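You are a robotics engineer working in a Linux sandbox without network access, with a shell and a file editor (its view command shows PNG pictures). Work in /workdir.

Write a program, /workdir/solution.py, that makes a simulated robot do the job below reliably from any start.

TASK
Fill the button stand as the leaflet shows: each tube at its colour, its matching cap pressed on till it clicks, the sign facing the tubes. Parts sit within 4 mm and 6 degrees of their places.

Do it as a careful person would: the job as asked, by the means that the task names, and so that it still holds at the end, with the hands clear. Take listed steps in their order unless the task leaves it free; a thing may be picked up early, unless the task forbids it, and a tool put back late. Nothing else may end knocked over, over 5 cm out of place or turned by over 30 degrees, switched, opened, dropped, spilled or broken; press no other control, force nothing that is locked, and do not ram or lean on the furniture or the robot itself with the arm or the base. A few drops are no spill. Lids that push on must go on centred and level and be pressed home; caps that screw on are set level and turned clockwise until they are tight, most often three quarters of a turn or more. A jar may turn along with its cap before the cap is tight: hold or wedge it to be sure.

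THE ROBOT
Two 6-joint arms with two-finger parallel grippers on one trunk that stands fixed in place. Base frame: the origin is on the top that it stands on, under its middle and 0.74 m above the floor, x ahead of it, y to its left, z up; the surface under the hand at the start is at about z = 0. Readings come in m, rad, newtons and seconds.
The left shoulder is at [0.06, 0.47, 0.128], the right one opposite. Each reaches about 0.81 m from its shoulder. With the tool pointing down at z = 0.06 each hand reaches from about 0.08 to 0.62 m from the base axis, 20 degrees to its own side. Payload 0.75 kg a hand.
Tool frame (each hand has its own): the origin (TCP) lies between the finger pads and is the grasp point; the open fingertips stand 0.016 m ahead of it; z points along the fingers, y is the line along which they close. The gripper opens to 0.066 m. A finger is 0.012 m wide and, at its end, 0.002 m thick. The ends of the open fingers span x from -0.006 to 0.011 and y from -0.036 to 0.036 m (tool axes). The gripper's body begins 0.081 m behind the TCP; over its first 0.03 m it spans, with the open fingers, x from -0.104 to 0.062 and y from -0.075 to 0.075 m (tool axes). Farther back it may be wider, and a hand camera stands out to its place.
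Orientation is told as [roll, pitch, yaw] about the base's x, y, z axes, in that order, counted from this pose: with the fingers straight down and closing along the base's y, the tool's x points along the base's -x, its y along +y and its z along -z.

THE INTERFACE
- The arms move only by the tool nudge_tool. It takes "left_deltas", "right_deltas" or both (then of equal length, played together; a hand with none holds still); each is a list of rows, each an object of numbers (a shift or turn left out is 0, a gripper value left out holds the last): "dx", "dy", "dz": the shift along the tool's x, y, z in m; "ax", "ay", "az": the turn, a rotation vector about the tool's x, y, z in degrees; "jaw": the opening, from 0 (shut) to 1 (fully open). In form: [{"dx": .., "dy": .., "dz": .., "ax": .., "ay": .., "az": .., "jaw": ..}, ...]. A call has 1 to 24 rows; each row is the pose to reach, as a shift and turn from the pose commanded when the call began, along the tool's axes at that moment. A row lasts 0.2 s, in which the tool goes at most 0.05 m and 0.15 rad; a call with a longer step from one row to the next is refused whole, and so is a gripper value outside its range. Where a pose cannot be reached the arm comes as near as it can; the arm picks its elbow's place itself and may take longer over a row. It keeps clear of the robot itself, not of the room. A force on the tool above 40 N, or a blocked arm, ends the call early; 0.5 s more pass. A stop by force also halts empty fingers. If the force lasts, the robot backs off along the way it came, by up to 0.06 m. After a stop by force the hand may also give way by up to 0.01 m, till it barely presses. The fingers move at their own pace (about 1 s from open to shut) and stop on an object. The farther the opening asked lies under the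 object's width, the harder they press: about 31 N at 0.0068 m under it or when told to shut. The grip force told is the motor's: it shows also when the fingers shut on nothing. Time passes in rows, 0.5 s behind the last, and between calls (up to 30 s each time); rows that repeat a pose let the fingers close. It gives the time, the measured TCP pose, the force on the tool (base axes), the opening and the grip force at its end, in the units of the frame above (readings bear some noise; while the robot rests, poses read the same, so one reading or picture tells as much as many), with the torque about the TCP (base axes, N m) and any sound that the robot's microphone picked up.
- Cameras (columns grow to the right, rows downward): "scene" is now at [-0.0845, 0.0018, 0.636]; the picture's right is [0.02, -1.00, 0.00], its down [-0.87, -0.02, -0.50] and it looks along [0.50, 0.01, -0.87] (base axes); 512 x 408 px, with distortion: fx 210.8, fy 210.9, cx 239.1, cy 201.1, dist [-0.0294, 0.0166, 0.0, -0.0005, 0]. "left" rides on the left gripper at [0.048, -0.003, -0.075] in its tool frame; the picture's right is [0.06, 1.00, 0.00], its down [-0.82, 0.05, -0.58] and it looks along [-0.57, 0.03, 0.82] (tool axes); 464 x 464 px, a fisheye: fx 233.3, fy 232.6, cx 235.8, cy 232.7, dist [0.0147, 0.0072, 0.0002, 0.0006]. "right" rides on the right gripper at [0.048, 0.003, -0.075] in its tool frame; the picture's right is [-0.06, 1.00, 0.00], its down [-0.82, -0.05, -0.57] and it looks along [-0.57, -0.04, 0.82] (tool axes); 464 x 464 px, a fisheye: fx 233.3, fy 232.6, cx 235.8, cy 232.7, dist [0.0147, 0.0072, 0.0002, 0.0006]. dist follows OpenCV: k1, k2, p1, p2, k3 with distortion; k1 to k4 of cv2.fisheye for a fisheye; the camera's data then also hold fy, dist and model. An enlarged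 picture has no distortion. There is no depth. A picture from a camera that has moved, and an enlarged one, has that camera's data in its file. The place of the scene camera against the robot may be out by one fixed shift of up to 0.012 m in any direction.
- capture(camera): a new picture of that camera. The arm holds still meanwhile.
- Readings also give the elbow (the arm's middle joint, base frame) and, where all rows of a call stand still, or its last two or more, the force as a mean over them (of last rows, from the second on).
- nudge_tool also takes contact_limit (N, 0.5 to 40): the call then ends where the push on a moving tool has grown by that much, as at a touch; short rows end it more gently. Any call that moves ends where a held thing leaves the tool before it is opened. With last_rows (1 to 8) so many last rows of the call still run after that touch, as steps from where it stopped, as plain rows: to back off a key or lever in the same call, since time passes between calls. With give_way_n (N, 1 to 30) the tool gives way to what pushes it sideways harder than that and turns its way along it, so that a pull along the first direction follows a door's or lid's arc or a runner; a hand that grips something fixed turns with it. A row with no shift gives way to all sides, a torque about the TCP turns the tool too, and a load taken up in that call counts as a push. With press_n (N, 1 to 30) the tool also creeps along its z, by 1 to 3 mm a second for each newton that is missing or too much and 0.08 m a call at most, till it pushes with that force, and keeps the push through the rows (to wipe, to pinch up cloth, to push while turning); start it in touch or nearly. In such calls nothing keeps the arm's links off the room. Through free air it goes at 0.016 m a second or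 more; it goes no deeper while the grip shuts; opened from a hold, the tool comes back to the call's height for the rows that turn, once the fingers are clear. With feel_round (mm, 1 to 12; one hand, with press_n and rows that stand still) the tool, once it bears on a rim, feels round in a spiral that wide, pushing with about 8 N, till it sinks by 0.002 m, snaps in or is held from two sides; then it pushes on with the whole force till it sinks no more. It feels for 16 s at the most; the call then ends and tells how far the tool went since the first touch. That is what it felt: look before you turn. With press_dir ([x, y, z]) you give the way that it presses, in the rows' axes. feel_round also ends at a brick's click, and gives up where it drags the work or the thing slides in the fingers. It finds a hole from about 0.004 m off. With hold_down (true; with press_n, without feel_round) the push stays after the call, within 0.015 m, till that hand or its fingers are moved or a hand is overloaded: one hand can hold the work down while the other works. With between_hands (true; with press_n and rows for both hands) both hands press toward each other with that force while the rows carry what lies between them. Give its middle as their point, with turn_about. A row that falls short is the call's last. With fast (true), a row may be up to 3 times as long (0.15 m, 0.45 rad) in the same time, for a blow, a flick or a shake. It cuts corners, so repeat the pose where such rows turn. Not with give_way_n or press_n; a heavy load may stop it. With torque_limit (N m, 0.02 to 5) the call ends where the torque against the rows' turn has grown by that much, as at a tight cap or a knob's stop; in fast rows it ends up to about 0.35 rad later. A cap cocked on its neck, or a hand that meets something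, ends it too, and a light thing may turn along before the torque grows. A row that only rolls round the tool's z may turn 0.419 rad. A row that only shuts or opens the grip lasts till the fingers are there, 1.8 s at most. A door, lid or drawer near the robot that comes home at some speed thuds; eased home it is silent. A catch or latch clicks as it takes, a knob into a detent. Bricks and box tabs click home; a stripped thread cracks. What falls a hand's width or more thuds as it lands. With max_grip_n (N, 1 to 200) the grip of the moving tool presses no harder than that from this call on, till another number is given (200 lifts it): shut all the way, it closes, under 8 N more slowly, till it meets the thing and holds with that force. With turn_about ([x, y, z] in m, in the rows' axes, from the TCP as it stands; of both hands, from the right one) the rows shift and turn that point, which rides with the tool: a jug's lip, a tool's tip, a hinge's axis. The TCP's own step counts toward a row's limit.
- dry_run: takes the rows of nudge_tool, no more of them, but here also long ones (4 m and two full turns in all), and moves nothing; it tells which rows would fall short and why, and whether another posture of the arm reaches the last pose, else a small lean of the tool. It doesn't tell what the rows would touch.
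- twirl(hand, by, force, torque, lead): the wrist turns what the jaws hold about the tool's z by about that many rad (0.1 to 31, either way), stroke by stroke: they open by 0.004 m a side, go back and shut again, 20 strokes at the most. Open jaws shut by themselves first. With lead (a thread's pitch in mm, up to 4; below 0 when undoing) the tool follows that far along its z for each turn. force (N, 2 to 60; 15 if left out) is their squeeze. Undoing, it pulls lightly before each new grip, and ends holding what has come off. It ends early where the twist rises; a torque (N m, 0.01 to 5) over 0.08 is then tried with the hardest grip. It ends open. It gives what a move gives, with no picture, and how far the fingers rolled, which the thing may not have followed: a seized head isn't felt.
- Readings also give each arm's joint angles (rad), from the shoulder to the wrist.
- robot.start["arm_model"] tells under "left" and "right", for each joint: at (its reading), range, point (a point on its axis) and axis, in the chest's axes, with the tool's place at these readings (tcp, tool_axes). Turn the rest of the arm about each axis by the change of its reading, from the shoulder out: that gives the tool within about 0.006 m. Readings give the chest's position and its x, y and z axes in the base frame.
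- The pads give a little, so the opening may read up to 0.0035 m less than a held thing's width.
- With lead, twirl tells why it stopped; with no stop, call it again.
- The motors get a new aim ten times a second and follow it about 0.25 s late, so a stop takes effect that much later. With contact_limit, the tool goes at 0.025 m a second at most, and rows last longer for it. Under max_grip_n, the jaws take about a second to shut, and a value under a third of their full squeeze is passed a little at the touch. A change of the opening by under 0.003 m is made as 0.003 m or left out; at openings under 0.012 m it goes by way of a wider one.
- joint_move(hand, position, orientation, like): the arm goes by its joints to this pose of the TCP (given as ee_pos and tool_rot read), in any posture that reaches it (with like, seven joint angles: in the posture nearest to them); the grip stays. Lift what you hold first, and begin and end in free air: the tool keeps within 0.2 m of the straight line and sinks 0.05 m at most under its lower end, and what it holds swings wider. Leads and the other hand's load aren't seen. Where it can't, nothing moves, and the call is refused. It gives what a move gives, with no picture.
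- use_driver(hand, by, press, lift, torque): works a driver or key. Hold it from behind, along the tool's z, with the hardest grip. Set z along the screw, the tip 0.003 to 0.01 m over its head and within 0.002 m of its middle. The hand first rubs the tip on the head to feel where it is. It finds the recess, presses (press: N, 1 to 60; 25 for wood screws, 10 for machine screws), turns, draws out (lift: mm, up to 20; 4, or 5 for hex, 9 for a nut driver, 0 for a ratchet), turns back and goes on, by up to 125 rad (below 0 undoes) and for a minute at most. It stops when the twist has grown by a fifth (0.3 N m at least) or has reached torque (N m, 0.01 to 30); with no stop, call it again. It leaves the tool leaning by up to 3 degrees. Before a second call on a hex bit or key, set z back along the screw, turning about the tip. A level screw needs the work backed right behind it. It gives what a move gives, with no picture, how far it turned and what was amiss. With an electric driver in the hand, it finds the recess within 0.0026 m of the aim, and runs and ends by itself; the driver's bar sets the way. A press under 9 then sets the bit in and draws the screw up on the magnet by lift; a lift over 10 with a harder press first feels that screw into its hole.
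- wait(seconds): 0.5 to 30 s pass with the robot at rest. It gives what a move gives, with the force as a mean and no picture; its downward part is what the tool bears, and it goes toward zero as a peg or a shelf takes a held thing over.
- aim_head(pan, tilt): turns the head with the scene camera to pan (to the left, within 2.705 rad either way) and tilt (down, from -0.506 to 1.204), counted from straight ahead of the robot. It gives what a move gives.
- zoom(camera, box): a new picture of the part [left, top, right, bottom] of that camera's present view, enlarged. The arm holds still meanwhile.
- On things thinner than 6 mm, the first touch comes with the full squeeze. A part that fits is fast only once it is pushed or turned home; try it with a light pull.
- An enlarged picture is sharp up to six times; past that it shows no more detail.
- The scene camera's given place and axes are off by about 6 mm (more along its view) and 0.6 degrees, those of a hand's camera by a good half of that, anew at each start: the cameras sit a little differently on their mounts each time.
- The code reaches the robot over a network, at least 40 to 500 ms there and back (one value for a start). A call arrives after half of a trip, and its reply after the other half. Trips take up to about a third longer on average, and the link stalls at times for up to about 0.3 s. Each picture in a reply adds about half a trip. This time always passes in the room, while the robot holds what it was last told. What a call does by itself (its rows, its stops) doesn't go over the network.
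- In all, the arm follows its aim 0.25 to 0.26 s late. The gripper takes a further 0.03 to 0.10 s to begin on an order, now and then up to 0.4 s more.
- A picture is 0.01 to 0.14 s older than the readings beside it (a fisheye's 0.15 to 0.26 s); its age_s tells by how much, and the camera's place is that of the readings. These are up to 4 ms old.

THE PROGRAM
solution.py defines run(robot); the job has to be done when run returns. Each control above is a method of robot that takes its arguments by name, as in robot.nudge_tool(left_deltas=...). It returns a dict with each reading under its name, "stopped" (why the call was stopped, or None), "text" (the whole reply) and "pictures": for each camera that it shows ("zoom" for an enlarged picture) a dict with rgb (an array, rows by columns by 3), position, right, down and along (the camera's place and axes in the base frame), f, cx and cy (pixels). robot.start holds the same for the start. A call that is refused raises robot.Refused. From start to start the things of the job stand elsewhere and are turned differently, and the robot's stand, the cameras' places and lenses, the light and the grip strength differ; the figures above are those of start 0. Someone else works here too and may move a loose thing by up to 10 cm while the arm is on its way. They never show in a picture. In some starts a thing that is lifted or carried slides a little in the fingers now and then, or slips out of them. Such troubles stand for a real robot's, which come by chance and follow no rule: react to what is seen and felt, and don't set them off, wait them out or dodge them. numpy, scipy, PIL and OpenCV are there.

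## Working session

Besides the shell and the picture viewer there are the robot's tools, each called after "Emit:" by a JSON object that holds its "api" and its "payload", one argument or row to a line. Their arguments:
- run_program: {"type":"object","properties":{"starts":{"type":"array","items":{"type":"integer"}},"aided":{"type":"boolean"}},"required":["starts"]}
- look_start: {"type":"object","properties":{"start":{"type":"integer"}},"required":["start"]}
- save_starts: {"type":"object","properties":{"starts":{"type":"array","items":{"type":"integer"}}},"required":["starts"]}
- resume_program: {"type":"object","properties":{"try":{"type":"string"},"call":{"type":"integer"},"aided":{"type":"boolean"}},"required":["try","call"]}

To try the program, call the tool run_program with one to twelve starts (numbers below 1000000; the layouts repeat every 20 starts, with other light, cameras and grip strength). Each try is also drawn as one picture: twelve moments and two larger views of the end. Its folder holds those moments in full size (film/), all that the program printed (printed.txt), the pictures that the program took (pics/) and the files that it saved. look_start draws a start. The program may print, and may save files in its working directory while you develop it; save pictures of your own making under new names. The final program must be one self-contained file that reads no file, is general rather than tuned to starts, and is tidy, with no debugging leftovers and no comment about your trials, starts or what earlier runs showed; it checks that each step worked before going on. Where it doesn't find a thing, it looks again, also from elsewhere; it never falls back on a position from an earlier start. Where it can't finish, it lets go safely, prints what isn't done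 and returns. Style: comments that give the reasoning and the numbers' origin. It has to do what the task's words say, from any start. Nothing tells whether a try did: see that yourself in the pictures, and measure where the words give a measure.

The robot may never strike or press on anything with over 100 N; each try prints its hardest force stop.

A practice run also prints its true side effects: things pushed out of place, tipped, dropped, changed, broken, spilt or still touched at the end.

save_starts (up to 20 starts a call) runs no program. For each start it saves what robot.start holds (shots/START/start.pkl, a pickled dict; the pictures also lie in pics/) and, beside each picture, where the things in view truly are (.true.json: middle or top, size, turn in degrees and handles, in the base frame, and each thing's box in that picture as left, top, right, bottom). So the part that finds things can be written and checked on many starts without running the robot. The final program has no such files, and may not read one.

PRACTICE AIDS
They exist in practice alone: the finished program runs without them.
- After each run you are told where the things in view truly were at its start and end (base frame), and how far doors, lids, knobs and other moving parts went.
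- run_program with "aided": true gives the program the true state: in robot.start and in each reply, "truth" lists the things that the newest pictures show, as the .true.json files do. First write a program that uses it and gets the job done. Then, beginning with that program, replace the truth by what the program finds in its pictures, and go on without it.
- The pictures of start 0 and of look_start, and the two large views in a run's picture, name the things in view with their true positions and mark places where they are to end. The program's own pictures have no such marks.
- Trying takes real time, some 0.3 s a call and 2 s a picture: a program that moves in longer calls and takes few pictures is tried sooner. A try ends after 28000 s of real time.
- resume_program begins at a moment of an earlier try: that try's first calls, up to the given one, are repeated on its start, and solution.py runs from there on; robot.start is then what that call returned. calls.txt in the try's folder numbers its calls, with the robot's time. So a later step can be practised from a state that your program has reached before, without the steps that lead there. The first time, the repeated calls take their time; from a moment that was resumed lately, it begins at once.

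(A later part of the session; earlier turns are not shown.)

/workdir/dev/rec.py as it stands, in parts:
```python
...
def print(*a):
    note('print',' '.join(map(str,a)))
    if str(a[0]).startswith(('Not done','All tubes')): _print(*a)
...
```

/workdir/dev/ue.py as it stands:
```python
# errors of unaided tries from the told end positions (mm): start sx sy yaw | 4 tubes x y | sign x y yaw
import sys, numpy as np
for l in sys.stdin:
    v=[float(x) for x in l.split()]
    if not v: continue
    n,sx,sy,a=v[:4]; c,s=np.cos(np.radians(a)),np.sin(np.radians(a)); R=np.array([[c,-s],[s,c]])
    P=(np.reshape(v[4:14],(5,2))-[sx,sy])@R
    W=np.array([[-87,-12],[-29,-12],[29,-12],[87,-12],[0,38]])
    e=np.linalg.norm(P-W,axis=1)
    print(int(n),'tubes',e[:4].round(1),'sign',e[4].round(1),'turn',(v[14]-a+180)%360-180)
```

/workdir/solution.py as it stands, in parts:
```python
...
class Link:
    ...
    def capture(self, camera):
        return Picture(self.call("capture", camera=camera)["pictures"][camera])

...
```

```bash
cd /workdir && python3 dev/ue.py <<'E'
230 391 -97 168 479 -103 422 -91 365 -80 309 -67 384 -135 168
231 318 -60 -101 323 28 312 -30 300 -86 290 -143 356 -68 -101
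232 417 -79 -80 390 5 400 -53 410 -109 420 -166 455 -73 -81
233 211 43 -179 298 57 240 55 182 55 124 53 211 6 -179
234 269 55 18 190 17 245 35 299 52 355 71 255 94 18
235 217 80 -4 129 73 187 69 245 65 303 61 218 117 -4
236 288 1 6 204 -20 261 -13 318 -8 376 -2 283 39 6
237 297 6 -162 376 45 321 26 266 8 211 -8 307 -29 -162
238 387 62 -178 473 77 415 75 358 73 300 71 388 22 -178
239 401 -106 -131 449 -33 411 -77 373 -120 335 -164 430 -131 -131
E
cmp solution.py old/final_v2.py && echo same; grep -n -i "click" runs/040_start235/calls.txt | head -20; ls runs/040_start235
```

```text
230 tubes [0.5 0.3 0.8 0.6] sign 1.2 turn 0.0
231 tubes [0.4 0.8 0.7 0.4] sign 1.0 turn 0.0
232 tubes [0.4 0.5 0.7 0.8] sign 0.8 turn -1.0
233 tubes [0.5 0.5 0.5 0.5] sign 1.2 turn 0.0
234 tubes [0.3 0.4 1.4 0.7] sign 3.6 turn 0.0
235 tubes [1.2 1.1 1.  1. ] sign 1.9 turn 0.0
236 tubes [1.3 1.1 0.1 0.3] sign 1.0 turn 0.0
237 tubes [0.7 0.4 0.5 1.5] sign 2.1 turn 0.0
238 tubes [0.5 0.6 0.4 0.4] sign 2.0 turn 0.0
239 tubes [0.5 0.8 0.1 0.3] sign 0.3 turn 0.0
same
calls.txt
film
film.png
pics
printed.txt
solution.py
```

View /workdir/runs/040_start235/film.png

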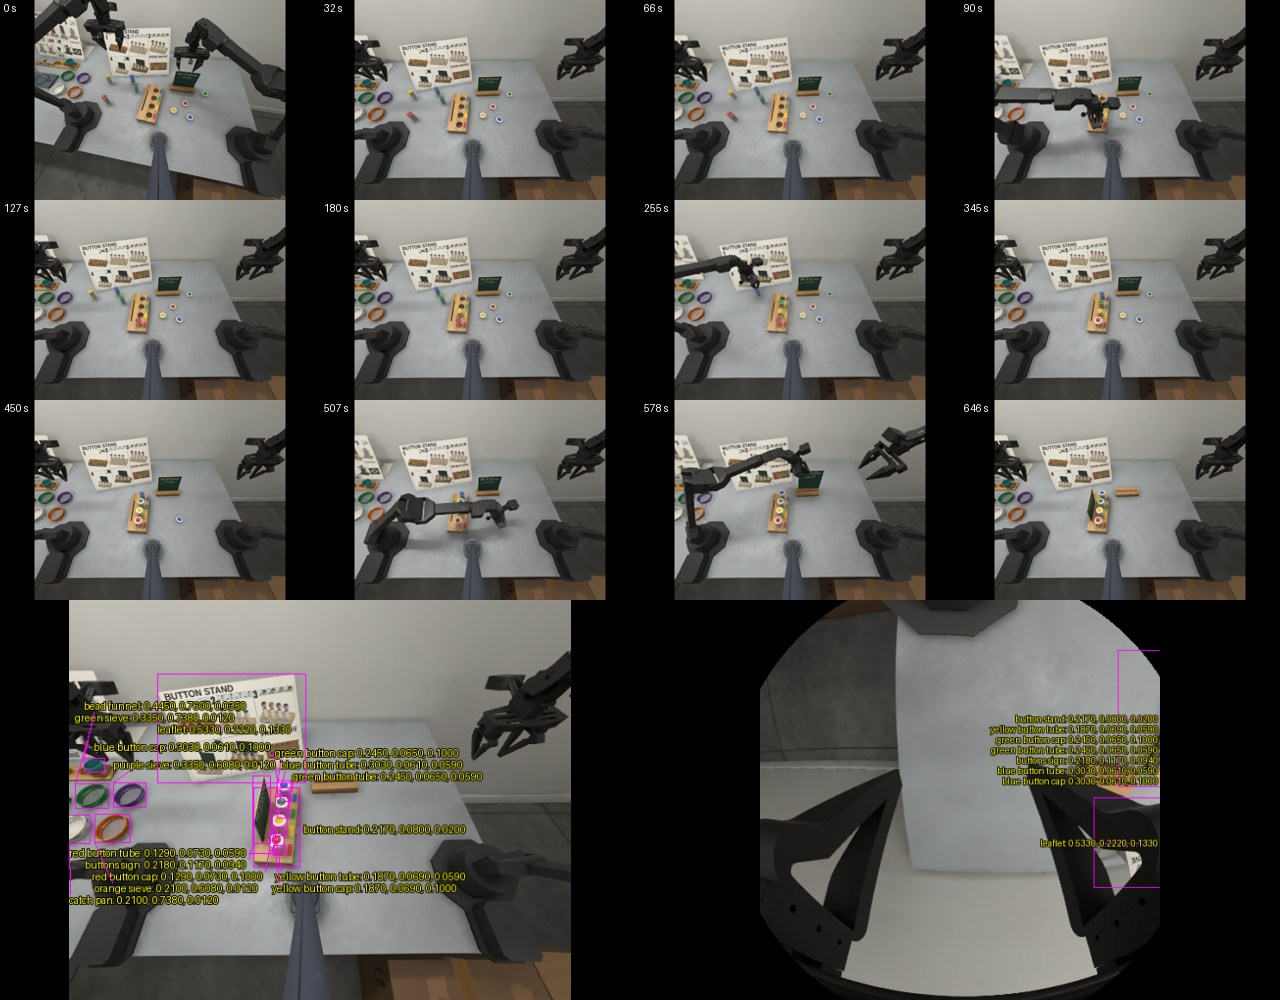

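```bash
cd /workdir/dev && cat sm.py | head -70; cat rec.py | head -60; sed -n '/^class Sign/,/def /p' ../src/p3_things.py; sed -n '/^class Stand/,/def /p' ../src/p3_things.py
```

```text
# summary of runs: sm.py 012 [v]
import sys; args=sys.argv[1:]; sys.argv=['x']
from lg import *
import re
verbose='v' in args
for d in sorted((d for a in args if a!='v' for d in glob.glob(f'/workdir/runs/{a}*')),key=lambda d:(d.split('_start')[0],int(d.split('start')[-1]))):
    try: log=pickle.load(open(d+'/log.pkl','rb'))
    except Exception as e: print(d,'no log'); continue
    tr={}; o=[]
    for l in log:
        tr.update({t['name']:t for t in l['truth'] or []})
        for x in l['text'].split('\n'):
            if x.startswith('heard') and x!='heard: snap': o.append(f"{l['n']}!{x[7:]}@{l['where'][-22:]}")
        for n in l['notes']:
            if n[0]=='print' and (verbose or not re.match(r'corners|down|end|.* is off by|All tubes',n[1])): o.append(f"{l['n']}:{n[1]}")
    e=''
    if tr:
        S=pose(tr['button stand']['centre'][:2]+[.04],turn(Z,np.radians(tr['button stand']['yaw'])))
        for k in ('tube','cap'):
            E=[];Tl=[]
            for c in COLOURS:
                t=tr[f'{c} button {k}']; p=apply(inv(S),t['centre'])-[0,0,.019 if k=='tube' else .0597]
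                E.append(length(p-Stand.HOLES).min()*1e3); Tl.append(t['tilt'])
            e+=f' {k}{f(E)} t{max(Tl)}'
        t=tr['buttons sign']; e+=f" sign{f(apply(inv(S),t['centre'])-[0,.0382,.054],1e3)} t{t['tilt']}"
    print(d.split('/')[-1],len(log),'snaps',sum('snap' in l['text'] for l in log),e,''.join('\n     '+x for x in o))


# ======== development recorder (not part of the final program)
import pickle as _pk, traceback as _tb, sys as _sys
_LOG=[]; _NOTES=[]
def _where():
    return '>'.join(f.name for f in _tb.extract_stack() if f.name in vars(Job) and f.name not in('run','work_on') and f.name not in('attempt','finish') or f.name in('settle','lower','jaws'))
_call0=Link.call
def _call(self,name,**kw):
    r=_call0(self,name,**kw)
    e=dict(n=len(_LOG)+1,name=name,where=_where(),kw={k:(v if 'deltas' not in k else (len(v),v[-1])) for k,v in kw.items()},stopped=r['stopped'],text=r['text'],truth=r.get('truth'),
           state={k:v for k,v in self.state.items() if k.startswith(('left_','right_','clock'))},notes=[])
    j=_JOB[0]
    if hasattr(j,'table'):
        e['arms']={a.name:dict(tool=a.tool,mount=a.mount.copy(),held=a.held,load=a.load and a.load.name) for a in j.arms}; e['stand']=j.table.stand.T
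    _LOG.append(e)
    return r
Link.call=_call
def note(*a):
    if _LOG: _LOG[-1]['notes'].append(a)
_fit0=Fit.__init__
def _fit(self,views,cov,start,*a):
    _fit0(self,views,cov,start,*a)
    for pic,ed,place in views:
        _LOG[pic.n-1]['notes'].append(('fit',dict(thing=getattr(getattr(ed,'__self__',None),'name','fingers'),x=self.x,start=start,hits=self.hits,share=self.share,C=place(self.x),C0=place(0*self.x),T=pic.T@place(self.x),white=pic.white,cov=cov,cam=pic.T)))
_pic0=Picture.__init__
def _pic(self,*a):
    _pic0(self,*a); self.n=len(_LOG)
Picture.__init__=_pic
Fit.__init__=_fit
_print=print
def print(*a):
    note('print',' '.join(map(str,a)))
    if str(a[0]).startswith(('Not done','All tubes')): _print(*a)
_JOB=[None]
_init0=Job.__init__
def _init(self,robot):
    _JOB[0]=self; _init0(self,robot)
Job.__init__=_init
_run0=run
def run(robot):
    try: _run0(robot)
    finally: _pk.dump(_LOG,open('log.pkl','wb'))
_sight0=Job.sight
def _sight(self,arm,needed=True):
    r=_sight0(self,arm,needed)
    if isinstance(arm.load,Sign) and _tb.extract_stack()[-2].name in('put_sign','enter_corner'):
        M=inv(raised(self.table.place(arm.load),Sign.SEAT))@arm.tool@arm.held
        note('print','corners %s %s'%(np.sort(-apply(M,Sign.CORNERS)[:,2]).round(4),np.round(untwist(M)*np.repeat([1e3,57.3],3),1)))
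    return r
Job.sight=_sight
class Sign(Part):
    """A dark green board with wooden edges. Its frame lies in the middle of its lower edge; the print faces -y."""

    name, least_merit = "sign", 20
    HALF, HEIGHT, IN_HOLDER = 0.070, 0.160, 0.005
    WIDTH, GRIP, GAPE, RISE, SEAT, ENTRY = 0.004, 0.142, 0.03, 0.045, 0.026, 0.05
    CORNERS, SURROUND = (-HALF * X, HALF * X), box_skin([-0.085, -0.015, -0.02], [0.085, 0.015, 0.19], 1)
    SWAY = (0.75, 7, 0.75)  # it hangs in the pads as on a hinge
    turns, rests, pivot = pose()[None], [turns_at(0, around(12))], 0.1 * Z
    # Home, or wedged: one corner on the slot's bottom, the lower edge on the slot's other end (26 mm in 137).
    berths = np.array([pose(), *(pose([-slid * side, 0, 0.0135], turn(Y, 0.19 * side))
                                 for side in (-1, 1) for slid in (0.004, 0.012))])

    def solids(self):
class Stand(Thing):
    """Its frame lies in the middle of its top, x along the row of holes, y toward the slot."""

    name, least_hits, least_share = "stand", 50, 0.42
    HALF, HEIGHT = np.array([0.125, 0.055]), 0.040
    HOLES, HOLE_RADIUS, HOLE_DEPTH = np.array([[x, -0.012, 0] for x in (-0.087, -0.029, 0.029, 0.087)]), 0.018, 0.026
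    MARKS, MARK_HALF = HOLES * X - 0.043 * Y, (0.017 * X, 0.007 * Y)
    SLOT, SLOT_HALF = 0.0385 * Y, (0.0708 * X, 0.0032 * Y)
    SURROUND = box_skin([-0.14, -0.07, 0], [0.14, 0.07, 0], 1)

    def __init__(self):
```

```bash
cd /workdir/dev && timeout 550 python3 sm.py 02 03 2>/dev/null | grep -E "sign\[" | sed -E 's/^([0-9_a-z]+) .* sign(.*)$/\1 \2/' > /tmp/signs.txt; wc -l /tmp/signs.txt; python3 - <<'E'
import re,numpy as np
R=[]
for l in open('/tmp/signs.txt'):
    m=re.match(r'(\S+) \[(.*)\] t(\S+)',l)
    v=np.array([float(x) for x in m[2].replace(',',' ').split()]); R.append((np.linalg.norm(v),m[1],v,float(m[3])))
R.sort(key=lambda r:-r[0])
for r in R[:40]: print(round(r[0],1),*r[1:])
print(np.percentile([r[0] for r in R if r[0]<8],[50,75,90,95,100]))
E
```

```text
73 /tmp/signs.txt
406.2 022_start114 [ 190.3 -358.7   -9. ] 0.0
404.1 022_start116 [ 131.8 -381.9   -9. ] 0.0
352.3 022_start102 [ 231.8 -265.2   -9. ] 0.0
348.1 022_start105 [  38.8 -345.8   -9. ] 0.0
321.5 022_start107 [  59.7 -315.8   -9. ] 0.0
321.0 022_start113 [-269.3  174.5   -9. ] 0.0
318.1 022_start117 [-180.   262.1   -9. ] 0.0
302.0 022_start103 [  73.2 -292.9   -9. ] 0.0
277.3 022_start115 [ 172.9 -216.6   -9. ] 0.0
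275.0 022_start112 [268.4 -59.1  -9. ] 0.0
268.8 022_start101 [-113.5  243.5   -9. ] 0.0
250.6 031_start138 [ 162.8 -190.   -14. ] 0.0
250.5 027_start138 [-180.7  173.2   -9. ] 2.0
244.4 022_start111 [196.7 144.7  -9. ] 0.0
98.3 021_start103 [ 13.1  69.7 -68. ] 73.0
12.9 021_start105 [-4.6 -0.2 12. ] 11.0
4.3 021_start101 [-1.2 -4.1 -0. ] 3.0
3.6 021_start19 [-1.1 -3.4  0. ] 3.0
3.3 027_start134 [-1.2 -3.1  0. ] 2.0
3.3 033_start143 [-0.8 -3.2  0. ] 2.0
3.3 027_start133 [ 0.6 -3.2 -0. ] 2.0
3.0 033_start144 [-1.5  2.6  0. ] 3.0
2.8 025_start129 [ 0.2 -2.8  0. ] 2.0
2.8 033_start145 [0.2 2.8 0. ] 3.0
2.8 033_start147 [-0.9  2.6  0. ] 2.0
2.7 025_start122 [ 0.3 -2.7  0. ] 3.0
2.4 025_start127 [0.1 2.4 0. ] 2.0
2.3 033_start140 [-0.9  2.1  0. ] 2.0
2.2 027_start136 [-0.8  2.1  0. ] 2.0
1.9 024_start103 [-0.6  1.8  0. ] 1.0
1.7 038_start175 [-1.7 -0.2  0. ] 0.0
1.6 024_start111 [0.4 1.6 0. ] 2.0
1.6 026_start125 [ 1.5 -0.6  0. ] 0.0
1.5 036_start212 [0.9 1.2 0. ] 2.0
1.4 025_start126 [ 1.3 -0.5  0. ] 0.0
1.4 033_start146 [ 1.3 -0.5  0. ] 0.0
1.3 021_start102 [-1.2 -0.6  0. ] 0.0
1.3 024_start113 [ 0.6 -1.2 -0. ] 0.0
1.3 038_start173 [ 0.6 -1.2 -0. ] 0.0
1.3 025_start125 [ 0.3 -1.3  0. ] 0.0
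[1.07703296 1.71172428 2.88494674 3.30361841 4.27200187]
```

```bash
cd /workdir && for s in 040_start234 039_start227 039_start220 040_start237 040_start238; do echo == $s; tail -16 runs/$s/calls.txt | cut -c1-170; done; sed -n '1,286p' src/p4_arm.py | grep -n "def jaws" ; sed -n '/def jaws/,/def [a-z_]*(.*):$/p' src/p4_arm.py | head -30
```

```text
== 040_start234
356 792.0 s capture
357 792.8 s zoom
358 793.5 s zoom
359 799.4 s nudge_tool
360 799.9 s capture
361 800.7 s zoom
362 801.4 s zoom
363 804.4 s nudge_tool
364 805.8 s nudge_tool
365 807.5 s nudge_tool
366 810.0 s nudge_tool
367 811.4 s nudge_tool
368 816.2 s nudge_tool
369 816.7 s zoom
370 817.5 s zoom
371 823.3 s nudge_tool
== 039_start227
352 649.3 s capture
353 649.7 s zoom
354 649.9 s zoom
355 653.6 s nudge_tool
356 653.7 s capture
357 654.1 s zoom
358 654.4 s zoom
359 657.1 s nudge_tool
360 658.1 s nudge_tool
361 659.4 s nudge_tool
362 661.7 s nudge_tool
363 667.2 s nudge_tool
364 668.0 s nudge_tool
365 668.2 s zoom
366 668.5 s zoom
367 675.2 s nudge_tool
== 039_start220
368 625.7 s nudge_tool
369 625.7 s capture
370 626.0 s zoom
371 626.2 s zoom
372 632.7 s nudge_tool
373 632.7 s capture
374 633.0 s zoom
375 633.1 s zoom
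376 636.6 s nudge_tool
377 637.6 s nudge_tool
378 638.8 s nudge_tool
379 640.9 s nudge_tool
380 645.6 s nudge_tool
381 645.6 s zoom
382 645.8 s zoom
383 652.1 s nudge_tool
== 040_start237
317 530.9 s capture
318 531.1 s zoom
319 531.2 s zoom
320 536.3 s nudge_tool
321 536.4 s capture
322 536.5 s zoom
323 536.6 s zoom
324 539.4 s nudge_tool
325 540.2 s nudge_tool
326 541.4 s nudge_tool
327 543.5 s nudge_tool
328 544.3 s nudge_tool
329 549.1 s nudge_tool
330 549.1 s zoom
331 549.2 s zoom
332 554.2 s nudge_tool
== 040_start238
422 722.8 s zoom
423 722.9 s zoom
424 726.5 s nudge_tool
425 726.5 s capture
426 726.7 s zoom
427 726.9 s zoom
428 728.8 s nudge_tool
429 729.6 s nudge_tool
430 730.7 s nudge_tool
431 732.9 s nudge_tool
432 733.8 s nudge_tool
433 739.2 s nudge_tool
434 740.2 s nudge_tool
435 740.2 s zoom
436 740.3 s zoom
437 745.2 s nudge_tool
250:    def jaws(self, width):
    def jaws(self, width):
        return self.send([self.reading], width)

    def rise(self, height):
```

```bash
cd /workdir && cat src/p4_arm.py
```

```text
# ---------------------------------------------------------------- the arms

# Link lengths, the upper arm's offset angle and the joints' ranges, from robot.start["arm_model"]. The wrist is
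# kept bent one way only, clear of the straight pose in which its two roll joints line up.
UPPER, FORE, HAND, BEND = 0.306, 0.300, 0.1997, 0.1974
LOWEST = np.array([-2.9, -1.7, 0.1, -2.9, 0.15, -2.95])
HIGHEST = np.array([2.9, 1.17, 3.0, 2.9, 2.12, 2.95])
REACH = 0.594  # from shoulder to wrist, a little short of the straight arm
FLANGE = turn(Y, np.pi / 2)
OPEN = 0.066  # the gripper's full opening


class Setback(Exception):
    """A step didn't work; the job looks at the table again and goes on from what it finds."""


def forward(shoulder, q):
    """The tool's pose at the joint angles q, and each joint's place and axis."""
    R = turn(Z, q[0])
    elbow = shoulder + UPPER * R @ turn(Y, q[1] + BEND) @ Z
    joints = [(shoulder, Z), (shoulder, R @ Y), (elbow, R @ Y)]
    R = R @ turn(Y, q[1] + q[2] - np.pi / 2)
    wrist = elbow + FORE * R @ X
    for axis, angle in zip((X, Y, X), q[3:]):
        joints.append((wrist, R @ axis))
        R = R @ turn(axis, angle)
    return pose(wrist + HAND * R @ X, R @ FLANGE), joints


def wrist_of(T):
    return T[..., :3, 3] - HAND * T[..., :3, 2]


def backward(shoulder, T):
    """The joint angles for the tool's pose, with the elbow up."""
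    w = wrist_of(T) - shoulder
    d = np.clip(length(w), 0.05, UPPER + FORE - 1e-5)
    rise = np.arctan2(w[..., 2], length(w[..., :2]))
    lift = np.pi / 2 - rise - np.arccos((UPPER**2 + d * d - FORE**2) / (2 * UPPER * d)) - BEND
    slope = np.arccos((FORE**2 + d * d - UPPER**2) / (2 * FORE * d)) - rise
    M = turn(Y, -slope) @ turn(Z, -bearing(w)) @ T[..., :3, :3] @ FLANGE.T
    return np.stack([bearing(w), lift, slope + np.pi / 2 - lift, np.arctan2(M[..., 1, 0], -M[..., 2, 0]),
                     np.arccos(np.clip(M[..., 0, 0], -1, 1)), np.arctan2(M[..., 0, 1], M[..., 0, 2])], -1)


def finger_edges(_eye=None):
    """The outline of the fully open fingertips in the tool frame. The hand's camera always sees the same one."""
    edges, looks = Edges(), (-LUMA, label_set(BLACK), ~label_set(BLACK, BOARD))
    for side in (-1, 1):
        near, far = np.array([0.0093, 0.0336 * side, 0.016]), np.array([-0.0011, 0.0336 * side, 0.016])
        edges.line(near, far, Z, 0.001, *looks)
        edges.line(far, far + [-0.0043, 0, -0.025], -X, 0.001, *looks)
        edges.line(near, near + [0.0043, 0.0135 * side, -0.025], X, 0.001, *looks)
    return edges


class Link:
    """The robot's controls, the newest readings of any reply, and a count of the clicks that were heard."""

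    def __init__(self, robot):
        self.robot, self.state, self.clicks = robot, dict(robot.start), 0

    def call(self, name, **arguments):
        try:
            reply = getattr(self.robot, name)(**arguments)
        except self.robot.Refused as why:
            raise Setback(f"{name} was refused: {why}") from None
        self.state.update(reply)
        self.clicks += "snap" in reply["text"]
        return reply

    def capture(self, camera):
        return Picture(self.call("capture", camera=camera)["pictures"][camera])

    def zoom(self, camera, whole, points):
        """An enlarged picture of that part of the picture whole in which the points lie; sixfold at the most."""
        uv = np.clip(whole.project(points), 0, whole.size - 1)
        centre, half = (uv.max(0) + uv.min(0)) / 2, np.maximum(np.ptp(uv, axis=0) / 2, whole.size / 12)
        box = np.r_[np.maximum(centre - half, 0), np.minimum(centre + half, whole.size - 1)]
        pic = Picture(self.call("zoom", camera=camera, box=box.astype(int).tolist())["pictures"]["zoom"], whole.white)
        pic.T = whole.T
        return pic


class Arm:
    """One arm, with a running estimate of where its hand truly is.

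    The readings are out by millimetres and degrees. A Kalman filter explains that by six joint offsets, a shift of
    the whole arm against the scene camera's frame, and a small rest that holds only near where it was seen.
    At first the joints are doubted by 1 to 2 degrees each, which adds up to the 2 to 6 degrees told for the hand,
    and the shift by 8 mm, the scene camera's error.
    """

    LOCAL = doubts([1.5] * 3, [0.4] * 3)

    def __init__(self, link, name):
        self.link, self.name = link, name
        start = link.robot.start
        self.shoulder = np.add(start["chest position"], start["arm_model"][name]["point"][1])
        self.bias = np.zeros(14)
        self.cov = np.diag(np.r_[np.array([0.015] * 3 + [0.04] * 3 + [0.008] * 2) ** 2, np.diag(self.LOCAL)])
        self.view = Picture(start["pictures"][name])  # the camera's newest whole picture
        self.mount = inv(self.reading) @ self.view.T
        self.calibrated = False
        self.mishaps = []  # tool poses at which a step failed: another try had better differ
        self.load = self.held = None  # the thing in the fingers, and its pose in the tool frame

    def value(self, key):
        return np.array(self.link.state[f"{self.name}_{key}"])

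    @property
    def reading(self):
        """The tool's pose as the motors tell it."""
        return pose(self.value("ee_pos"), Rotation.from_euler("xyz", self.value("tool_rot")).as_matrix() @ DOWN)

    @property
    def tool(self):
        """The tool's pose as it truly is, by the best estimate."""
        return self.true(self.reading)

    def true(self, reading):
        q = backward(self.shoulder, reading)
        bend = inv(forward(self.shoulder, q)[0]) @ forward(self.shoulder, q + self.bias[:6])[0]
        return pose([*self.bias[6:8], 0]) @ reading @ bend @ twist(self.bias[8:])

    def to_read(self, T):
        """The reading at which the hand is truly at T, or as near as it gets without locking the elbow."""
        reading = T
        for _ in range(3):
            reading = reading @ inv(self.true(reading)) @ T
            w = wrist_of(reading) - self.shoulder
            reading = pose(unit(w) * min(0, REACH + 0.005 - length(w))) @ reading
        return reading

    def slack(self, T):
        """How far within its reach the arm has the poses T, in metres; 0.1 rad of a joint counts as 0.01 m."""
        shoulder = self.shoulder + [*self.bias[6:8], 0]
        q = backward(shoulder, T)
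        return np.minimum(REACH - length(wrist_of(T) - shoulder), 0.1 * np.minimum(q - LOWEST, HIGHEST - q).min(-1))

    # ------------------------------------------------ seeing

    def look(self):
        self.view = self.link.capture(self.name)
        self.view.T = self.tool @ self.mount
        return self.view

    def zoom(self, points):
        self.view.T = self.tool @ self.mount  # an idle arm creeps a little while the other one works
        return self.link.zoom(self.name, self.view, points)

    def find_fingers(self, pic):
        """Corrects the camera's place on the hand by where it sees the open fingertips."""
        points, _, outward = finger_edges().arrays()[:3]

        def place(x):
            return inv(self.mount) @ twist(x)

        def merit(x):
            return sum(pic.score(place(x), points + 0.002 * side * outward, {BLACK: -0.3 * side}) for side in (-1, 1))

        cov = doubts([3] * 3, [0.3] * 3)  # the error told for a hand's camera
        fit = Fit([(pic, finger_edges, place)], cov, search(merit, cov), (4, 3, 2))
        if fit.share > 0.7:
            self.mount = inv(twist(fit.x)) @ self.mount
            pic.T = self.tool @ self.mount
        return fit.share > 0.7

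    def find_itself(self, pic, stand, needed=True):
        """Corrects the estimate of the hand's pose by where its camera sees the stand."""
        T, joints = forward(self.shoulder, backward(self.shoulder, self.reading) + self.bias[:6])
        R, seen = T[:3, :3], inv(self.tool) @ stand.T
        by_joint = np.array([np.r_[np.cross(axis, T[:3, 3] - point) @ R, axis @ R] for point, axis in joints]).T
        H = np.hstack([by_joint, np.vstack([R.T[:, :2], np.zeros((3, 2))]), np.eye(6)])

        def place(x):
            return inv(twist(x) @ self.mount) @ seen

        for leeway in (0, 3):  # the second time, allowing that the stand has been nudged
            cov = self.cov.copy()
            cov[8:, 8:] += leeway**2 * self.LOCAL
            doubt = H @ cov @ H.T
            fit = best_fit([(pic, stand.edges, place)], doubt, lambda x: stand.merit(pic, place(x)), 0.7)
            if fit.hits >= stand.least_hits and fit.share > 0.3:
                gain = cov @ H.T @ inv(doubt)
                self.bias, self.cov = self.bias + gain @ fit.x, cov - gain @ (doubt - fit.cov) @ gain.T
                pic.T = self.tool @ self.mount
                return True
        if needed:
            raise Setback(f"the {self.name} hand doesn't see the stand where it was")
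        return False

    def square_load(self):
        """The jaws centre what they close on, and turn it into the plane of the pads."""
        grip, up = self.load.GRIP * Z, unit(self.held[:3, 2] * [1, 0, 1])
        across = Y * (np.sign(self.held[1, 1]) if isinstance(self.load, Sign) else 1)
        axes = np.array([np.cross(across, up), across, up]).T
        self.held = pose(apply(self.held, grip) * [1, 0, 1], axes) @ pose(-grip)

    # ------------------------------------------------ moving

    def send(self, readings, jaw=None, **options):
        """Runs rows through the readings, and checks that the load is still there and nothing stopped the arm.

        The rows count from where the hand stands, not from its last command, so every move also makes good what
        the soft joints fell short by before.
        """
        first = base = self.reading
        for k in range(0, len(readings), 24):  # the most rows that a call takes
            rows = []
            for T in readings[k:k + 24]:
                v = untwist(inv(base) @ T) * np.repeat([1, 180 / np.pi], 3)
                rows.append(dict(zip(("dx", "dy", "dz", "ax", "ay", "az"), v.tolist())))
                if jaw is not None:
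                    rows[-1]["jaw"] = float(np.clip(jaw / OPEN, 0, 1))
            reply, base = self.link.call("nudge_tool", **{f"{self.name}_deltas": rows}, **options), T
            if reply["stopped"]:
                break
        # The local part of the hand's error fades over some 0.15 m of travel.
        way = untwist(inv(first) @ self.reading)
        keep = np.exp(-(length(way[:3]) + 0.2 * length(way[3:])) / 0.15)
        fade = np.r_[np.ones(8), np.full(6, keep)]
        self.bias, self.cov = self.bias * fade, self.cov * np.outer(fade, fade)
        self.cov[8:, 8:] += (1 - keep**2) * self.LOCAL
        if self.load is not None and self.value("opening") < self.load.least_opening:
            lost, self.load = self.load, None
            raise Setback(f"the {lost.name} left the fingers")
        if reply["stopped"] and "contact_limit" not in options:
            raise Setback(f"the {self.name} arm was stopped: {reply['stopped']}")
        return reply

    def move(self, *poses, step=0.025, **options):
        """Goes through the true poses on straight lines, by at most step (m) a row, easing in and out.

        The steps stay under the 0.05 m and 0.15 rad that a row may have, so that the soft arm keeps to its way.
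        """
        knots = [self.reading] + [self.to_read(T) for T in poses]
        ways = [untwist(inv(A) @ B) for A, B in zip(knots, knots[1:])]
        marks = np.cumsum([0] + [max(length(w[:3]) / step, length(w[3:]) / min(0.12, 6 * step), 1e-6) for w in ways])
        n = int(np.ceil(marks[-1])) + (2 if marks[-1] > 2 else 0)
        pace = np.minimum(1, (0.5 + np.minimum(np.arange(n), np.arange(n)[::-1])) / 1.5)
        readings = []
        for s in np.cumsum(pace) / pace.sum() * marks[-1]:
            k = min(np.searchsorted(marks, s), len(ways)) - 1
            readings.append(knots[k] @ twist(ways[k] * (s - marks[k]) / (marks[k + 1] - marks[k])))
        return self.send(readings, **options)

    def jaws(self, width):
        return self.send([self.reading], width)

    def rise(self, height):
        """Goes straight up. The joints' friction turns round on the way, so a first move may fall well short."""
        goal = raised(self.tool, height)
        for _ in range(3):
            self.move(goal, step=0.008)
            if (goal - self.tool)[2, 3] < 0.004:
                return
        if (goal - self.tool)[2, 3] > 0.02:
            raise Setback(f"the {self.name} hand doesn't come up")

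    def settle(self, T, point, tolerance):
        """Brings the point of the tool frame to where the pose T has it, within the tolerance seen from above.

        Friction leaves each joint short on the side it came from. So the hand always ends by the same small loop,
        from above and from one side; the lag is then the same each time, and the next loop makes it good.
        """
        side = np.cross(Z, unit((T[:3, 3] - self.shoulder) * [1, 1, 0]))
        for _ in range(4):
            self.move(pose(0.012 * Z + 0.008 * side) @ T, raised(T, 0.010), T, step=0.005)
            if length((apply(self.tool, point) - apply(T, point))[:2]) < tolerance:
                break

    def lower(self, depth, force, step=0.003, short=np.inf):
        """Goes straight down by depth, or till it bears on something with that force.

        Joint friction can also end such a move, so it goes on for as long as the hand still sinks. It also goes on
        where it has fallen short by more than short.
        """
        goal = self.tool[2, 3] - depth
        for _ in range(5):
            before = self.tool
            reply = self.move(raised(before, goal - before[2, 3]), step=step, contact_limit=force)
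            if before[2, 3] - self.tool[2, 3] < 0.0015 or not (reply["stopped"] or self.tool[2, 3] - goal > short):
                break
```

```bash
cd /workdir && cat > dev/rel.py <<'E'
import numpy as np
STAGES=[0.034]
def run(robot):
    s=robot.start; hand='left' if s['left_opening']<0.012 else 'right'
    def tell(w):
        r=robot.capture(camera='scene'); tr={t['name']:t for t in r['truth']}
        st,sg=tr['button stand'],tr['buttons sign']; a=np.radians(st['yaw']); R=np.array([[np.cos(a),-np.sin(a)],[np.sin(a),np.cos(a)]])
        d=(np.array(sg['centre'][:2])-st['centre'][:2])@R-[0,.0382]
        print(w,'off',(d*1e3).round(1),'z',sg['centre'][2],'tilt',sg['tilt'],'yaw',sg['yaw']-st['yaw'],'open',r.get(hand+'_opening'),'pos',r.get(hand+'_ee_pos'),'rot',r.get(hand+'_tool_rot'))
    tell('held')
    for w in STAGES:
        r=robot.nudge_tool(**{hand+'_deltas':[{'jaw':w/0.066}]}); tell(w)
    robot.wait(seconds=1); tell('end')
E
cp dev/rel.py solution.py
```

```text
(no output)
```

Emit:
{"api": "resume_program", "payload": {
  "try": "040_start234",
  "call": 364,
  "aided": true
}}

```text
start 234: the program ran to its end; ended at 812 s after 5 calls; force stops 0; side effects: none; picture: runs/041_start234/film.png
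truly, at the start (base frame, m): button stand middle [0.269, 0.055, 0.02], turned 18.0 degrees; red button tube middle [0.323, 0.293, 0.045], turned -52.0 degrees; yellow button tube middle [0.431, 0.357, 0.045], turned 88.0 degrees; green button tube middle [0.259, 0.241, 0.045], turned -28.0 degrees; blue button tube middle [0.374, 0.189, 0.045], turned 26.0 degrees; buttons sign middle [0.549, -0.191, 0.085], turned -103.0 degrees; red button cap middle [0.417, -0.129, 0.01], turned -168.0 degrees; yellow button cap middle [0.271, -0.143, 0.01], turned -95.0 degrees; green button cap middle [0.408, -0.227, 0.01], turned 104.0 degrees; blue button cap middle [0.175, -0.104, 0.01], turned -29.0 degrees; sign holder middle [0.549, -0.191, 0.015], turned -103.0 degrees; leaflet middle [0.615, 0.141, 0.133], turned -76.0 degrees; orange sieve middle [0.26, 0.558, 0.012], turned -65.0 degrees
truly, at the end (base frame, m): button stand middle [0.269, 0.055, 0.02], turned 18.0 degrees; red button tube middle [0.19, 0.017, 0.059], turned -124.0 degrees; yellow button tube middle [0.245, 0.035, 0.059], turned -13.0 degrees; green button tube middle [0.299, 0.052, 0.059], turned 3.0 degrees; blue button tube middle [0.355, 0.071, 0.059], turned 64.0 degrees; buttons sign middle [0.255, 0.094, 0.094], turned 18.0 degrees; red button cap middle [0.19, 0.017, 0.1], turned -150.0 degrees; yellow button cap middle [0.245, 0.035, 0.1], turned -107.0 degrees; green button cap middle [0.299, 0.052, 0.1], turned 93.0 degrees; blue button cap middle [0.355, 0.071, 0.1], turned 35.0 degrees; leaflet middle [0.615, 0.141, 0.133], turned -76.0 degrees; sign holder middle [0.547, -0.192, 0.015], turned -103.0 degrees
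held off [-1.2  0.1] z 0.094 tilt 1 yaw 0.0 open None pos None rot None
0.034 off [-1.3  3.2] z 0.094 tilt 3 yaw 0.0 open None pos None rot None
end off [-1.3  3.2] z 0.094 tilt 3 yaw 0.0 open None pos None rot None
```

```bash
cd /workdir && cmp old/final_v2.py <(cat src/p*.py) && echo "src = final_v2" ; sed -i 's/^STAGES=.*/STAGES=[0.008,0.034]/; s/r=robot.nudge_tool(\(.*\)); tell(w)/r=robot.nudge_tool(\1); tell((w,r[hand+"_opening"]))/' dev/rel.py && cp dev/rel.py solution.py && cat solution.py
```

```text
src = final_v2
import numpy as np
STAGES=[0.008,0.034]
def run(robot):
    s=robot.start; hand='left' if s['left_opening']<0.012 else 'right'
    def tell(w):
        r=robot.capture(camera='scene'); tr={t['name']:t for t in r['truth']}
        st,sg=tr['button stand'],tr['buttons sign']; a=np.radians(st['yaw']); R=np.array([[np.cos(a),-np.sin(a)],[np.sin(a),np.cos(a)]])
        d=(np.array(sg['centre'][:2])-st['centre'][:2])@R-[0,.0382]
        print(w,'off',(d*1e3).round(1),'z',sg['centre'][2],'tilt',sg['tilt'],'yaw',sg['yaw']-st['yaw'],'open',r.get(hand+'_opening'),'pos',r.get(hand+'_ee_pos'),'rot',r.get(hand+'_tool_rot'))
    tell('held')
    for w in STAGES:
        r=robot.nudge_tool(**{hand+'_deltas':[{'jaw':w/0.066}]}); tell((w,r[hand+"_opening"]))
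    robot.wait(seconds=1); tell('end')
```

Emit:
{"api": "resume_program", "payload": {
  "try": "040_start234",
  "call": 364,
  "aided": true
}}

```text
start 234: the program ran to its end; ended at 814 s after 7 calls; force stops 0; side effects: none; picture: runs/042_start234/film.png
truly, at the start (base frame, m): button stand middle [0.269, 0.055, 0.02], turned 18.0 degrees; red button tube middle [0.323, 0.293, 0.045], turned -52.0 degrees; yellow button tube middle [0.431, 0.357, 0.045], turned 88.0 degrees; green button tube middle [0.259, 0.241, 0.045], turned -28.0 degrees; blue button tube middle [0.374, 0.189, 0.045], turned 26.0 degrees; buttons sign middle [0.549, -0.191, 0.085], turned -103.0 degrees; red button cap middle [0.417, -0.129, 0.01], turned -168.0 degrees; yellow button cap middle [0.271, -0.143, 0.01], turned -95.0 degrees; green button cap middle [0.408, -0.227, 0.01], turned 104.0 degrees; blue button cap middle [0.175, -0.104, 0.01], turned -29.0 degrees; sign holder middle [0.549, -0.191, 0.015], turned -103.0 degrees; leaflet middle [0.615, 0.141, 0.133], turned -76.0 degrees; orange sieve middle [0.26, 0.558, 0.012], turned -65.0 degrees
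truly, at the end (base frame, m): button stand middle [0.269, 0.055, 0.02], turned 18.0 degrees; red button tube middle [0.19, 0.017, 0.059], turned -124.0 degrees; yellow button tube middle [0.245, 0.035, 0.059], turned -13.0 degrees; green button tube middle [0.299, 0.052, 0.059], turned 3.0 degrees; blue button tube middle [0.355, 0.071, 0.059], turned 64.0 degrees; buttons sign middle [0.255, 0.094, 0.094], turned 18.0 degrees; red button cap middle [0.19, 0.017, 0.1], turned -150.0 degrees; yellow button cap middle [0.245, 0.035, 0.1], turned -107.0 degrees; green button cap middle [0.299, 0.052, 0.1], turned 93.0 degrees; blue button cap middle [0.355, 0.071, 0.1], turned 35.0 degrees; leaflet middle [0.615, 0.141, 0.133], turned -76.0 degrees; sign holder middle [0.547, -0.192, 0.015], turned -103.0 degrees
held off [-1.2  0.1] z 0.094 tilt 1 yaw 0.0 open None pos None rot None
(0.008, 0.0081) off [-1.6  2.3] z 0.094 tilt 2 yaw 0.0 open None pos None rot None
(0.034, 0.0341) off [-1.3  3.2] z 0.094 tilt 3 yaw 0.0 open None pos None rot None
end off [-1.3  3.2] z 0.094 tilt 3 yaw 0.0 open None pos None rot None
```

Emit:
{"api": "resume_program", "payload": {
  "try": "039_start227",
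  "call": 360,
  "aided": true
}}

```text
start 227: the program ran to its end; ended at 663 s after 7 calls; force stops 0; side effects: none; picture: runs/043_start227/film.png
truly, at the start (base frame, m): button stand middle [0.318, -0.006, 0.02], turned 10.0 degrees; red button tube middle [0.282, 0.3, 0.045], turned -11.0 degrees; yellow button tube middle [0.416, 0.229, 0.045], turned 76.0 degrees; green button tube middle [0.073, 0.081, 0.045], turned -174.0 degrees; blue button tube middle [0.259, 0.138, 0.045], turned -102.0 degrees; buttons sign middle [0.425, -0.269, 0.085], turned -108.0 degrees; red button cap middle [0.304, -0.125, 0.01], turned 4.0 degrees; yellow button cap middle [0.07, -0.141, 0.01], turned 158.0 degrees; green button cap middle [0.208, -0.325, 0.01], turned -57.0 degrees; blue button cap middle [0.157, -0.184, 0.01], turned -99.0 degrees; sign holder middle [0.425, -0.269, 0.015], turned -108.0 degrees; leaflet middle [0.598, 0.153, 0.133], turned -88.0 degrees
truly, at the end (base frame, m): button stand middle [0.318, -0.006, 0.02], turned 10.0 degrees; red button tube middle [0.234, -0.033, 0.059], turned -48.0 degrees; yellow button tube middle [0.292, -0.023, 0.059], turned 82.0 degrees; green button tube middle [0.348, -0.013, 0.059], turned -76.0 degrees; blue button tube middle [0.405, -0.003, 0.059], turned -50.0 degrees; buttons sign middle [0.31, 0.034, 0.094], turned 10.0 degrees; red button cap middle [0.234, -0.033, 0.1], turned -3.0 degrees; yellow button cap middle [0.292, -0.023, 0.1], turned 92.0 degrees; green button cap middle [0.348, -0.013, 0.1], turned 11.0 degrees; blue button cap middle [0.405, -0.003, 0.1], turned -77.0 degrees; leaflet middle [0.598, 0.153, 0.133], turned -88.0 degrees; sign holder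 middle [0.425, -0.27, 0.015], turned -110.0 degrees; purple sieve middle [0.335, 0.558, 0.012], turned 35.0 degrees; orange sieve middle [0.21, 0.558, 0.012], turned -65.0 degrees
held off [-1.3  0.6] z 0.094 tilt 1 yaw 0.0 open None pos None rot None
(0.008, 0.0079) off [-1.1  1.6] z 0.094 tilt 2 yaw 0.0 open None pos None rot None
(0.034, 0.0338) off [-0.9  2.6] z 0.094 tilt 2 yaw 0.0 open None pos None rot None
end off [-0.9  2.6] z 0.094 tilt 2 yaw 0.0 open None pos None rot None
```

Emit:
{"api": "resume_program", "payload": {
  "try": "039_start220",
  "call": 377,
  "aided": true
}}

```text
start 220: the program ran to its end; ended at 642 s after 7 calls; force stops 0; side effects: none; picture: runs/044_start220/film.png
truly, at the start (base frame, m): button stand middle [0.374, -0.044, 0.02], turned 59.0 degrees; red button tube middle [0.272, 0.271, 0.045], turned 178.0 degrees; yellow button tube middle [0.259, 0.212, 0.045], turned 80.0 degrees; green button tube middle [0.174, 0.058, 0.045], turned 1.0 degrees; blue button tube middle [0.431, 0.181, 0.045], turned -19.0 degrees; buttons sign middle [0.453, -0.293, 0.085], turned -95.0 degrees; red button cap middle [0.355, -0.302, 0.01], turned -96.0 degrees; yellow button cap middle [0.221, -0.192, 0.01], turned -1.0 degrees; green button cap middle [0.253, -0.277, 0.01], turned -143.0 degrees; blue button cap middle [0.113, -0.202, 0.01], turned 154.0 degrees; sign holder middle [0.453, -0.293, 0.015], turned -95.0 degrees; leaflet middle [0.632, 0.091, 0.133], turned -88.0 degrees
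truly, at the end (base frame, m): button stand middle [0.374, -0.044, 0.02], turned 59.0 degrees; red button tube middle [0.34, -0.126, 0.059], turned 127.0 degrees; yellow button tube middle [0.37, -0.074, 0.059], turned 37.0 degrees; green button tube middle [0.4, -0.026, 0.059], turned -30.0 degrees; blue button tube middle [0.429, 0.024, 0.059], turned -53.0 degrees; buttons sign middle [0.341, -0.025, 0.094], turned 59.0 degrees; red button cap middle [0.34, -0.126, 0.1], turned -143.0 degrees; yellow button cap middle [0.37, -0.074, 0.1], turned 0.0 degrees; green button cap middle [0.4, -0.026, 0.1], turned 173.0 degrees; blue button cap middle [0.429, 0.024, 0.1], turned 62.0 degrees; leaflet middle [0.632, 0.091, 0.133], turned -88.0 degrees; sign holder middle [0.451, -0.294, 0.015], turned -97.0 degrees; orange sieve middle [0.26, 0.508, 0.012], turned -65.0 degrees; purple sieve middle [0.385, 0.508, 0.012], turned 35.0 degrees; catch pan middle [0.26, 0.638, 0.012], turned -90.0 degrees
held off [-0.7 -0.1] z 0.097 tilt 0 yaw 0.0 open None pos None rot None
(0.008, 0.0078) off [-1.6 -0.6] z 0.094 tilt 0 yaw 0.0 open None pos None rot None
(0.034, 0.0339) off [-0.7 -0.1] z 0.094 tilt 0 yaw 0.0 open None pos None rot None
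end off [-0.7 -0.1] z 0.094 tilt 0 yaw 0.0 open None pos None rot None
```

Emit:
{"api": "resume_program", "payload": {
  "try": "040_start237",
  "call": 325,
  "aided": true
}}

```text
start 237: the program ran to its end; ended at 545 s after 7 calls; force stops 0; side effects: none; picture: runs/045_start237/film.png
truly, at the start (base frame, m): button stand middle [0.297, 0.006, 0.02], turned -162.0 degrees; red button tube middle [0.208, 0.242, 0.045], turned -34.0 degrees; yellow button tube middle [0.282, 0.317, 0.045], turned 30.0 degrees; green button tube middle [0.284, 0.188, 0.045], turned -75.0 degrees; blue button tube middle [0.417, 0.169, 0.045], turned 19.0 degrees; buttons sign middle [0.561, -0.224, 0.085], turned -101.0 degrees; red button cap middle [0.346, -0.181, 0.01], turned -49.0 degrees; yellow button cap middle [0.222, -0.187, 0.01], turned -36.0 degrees; green button cap middle [0.414, -0.334, 0.01], turned -137.0 degrees; blue button cap middle [0.145, -0.276, 0.01], turned 63.0 degrees; sign holder middle [0.561, -0.224, 0.015], turned -101.0 degrees; leaflet middle [0.623, 0.169, 0.133], turned -87.0 degrees
truly, at the end (base frame, m): button stand middle [0.297, 0.006, 0.02], turned -162.0 degrees; red button tube middle [0.376, 0.045, 0.059], turned -29.0 degrees; yellow button tube middle [0.321, 0.026, 0.059], turned 33.0 degrees; green button tube middle [0.266, 0.008, 0.059], turned -58.0 degrees; blue button tube middle [0.211, -0.008, 0.059], turned 35.0 degrees; buttons sign middle [0.308, -0.031, 0.094], turned -162.0 degrees; red button cap middle [0.376, 0.045, 0.1], turned -75.0 degrees; yellow button cap middle [0.321, 0.026, 0.1], turned -77.0 degrees; green button cap middle [0.266, 0.008, 0.1], turned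 -89.0 degrees; blue button cap middle [0.211, -0.008, 0.1], turned 80.0 degrees; sign holder middle [0.561, -0.224, 0.015], turned -101.0 degrees; leaflet middle [0.623, 0.169, 0.133], turned -87.0 degrees; orange sieve middle [0.26, 0.558, 0.012], turned -65.0 degrees; purple sieve middle [0.385, 0.558, 0.012], turned 35.0 degrees
held off [ 0.7 -0.6] z 0.094 tilt 0 yaw 0.0 open None pos None rot None
(0.008, 0.0081) off [ 0.7 -0.6] z 0.094 tilt 0 yaw 0.0 open None pos None rot None
(0.034, 0.034) off [1.  0.4] z 0.094 tilt 0 yaw 0.0 open None pos None rot None
end off [1.  0.4] z 0.094 tilt 0 yaw 0.0 open None pos None rot None
```

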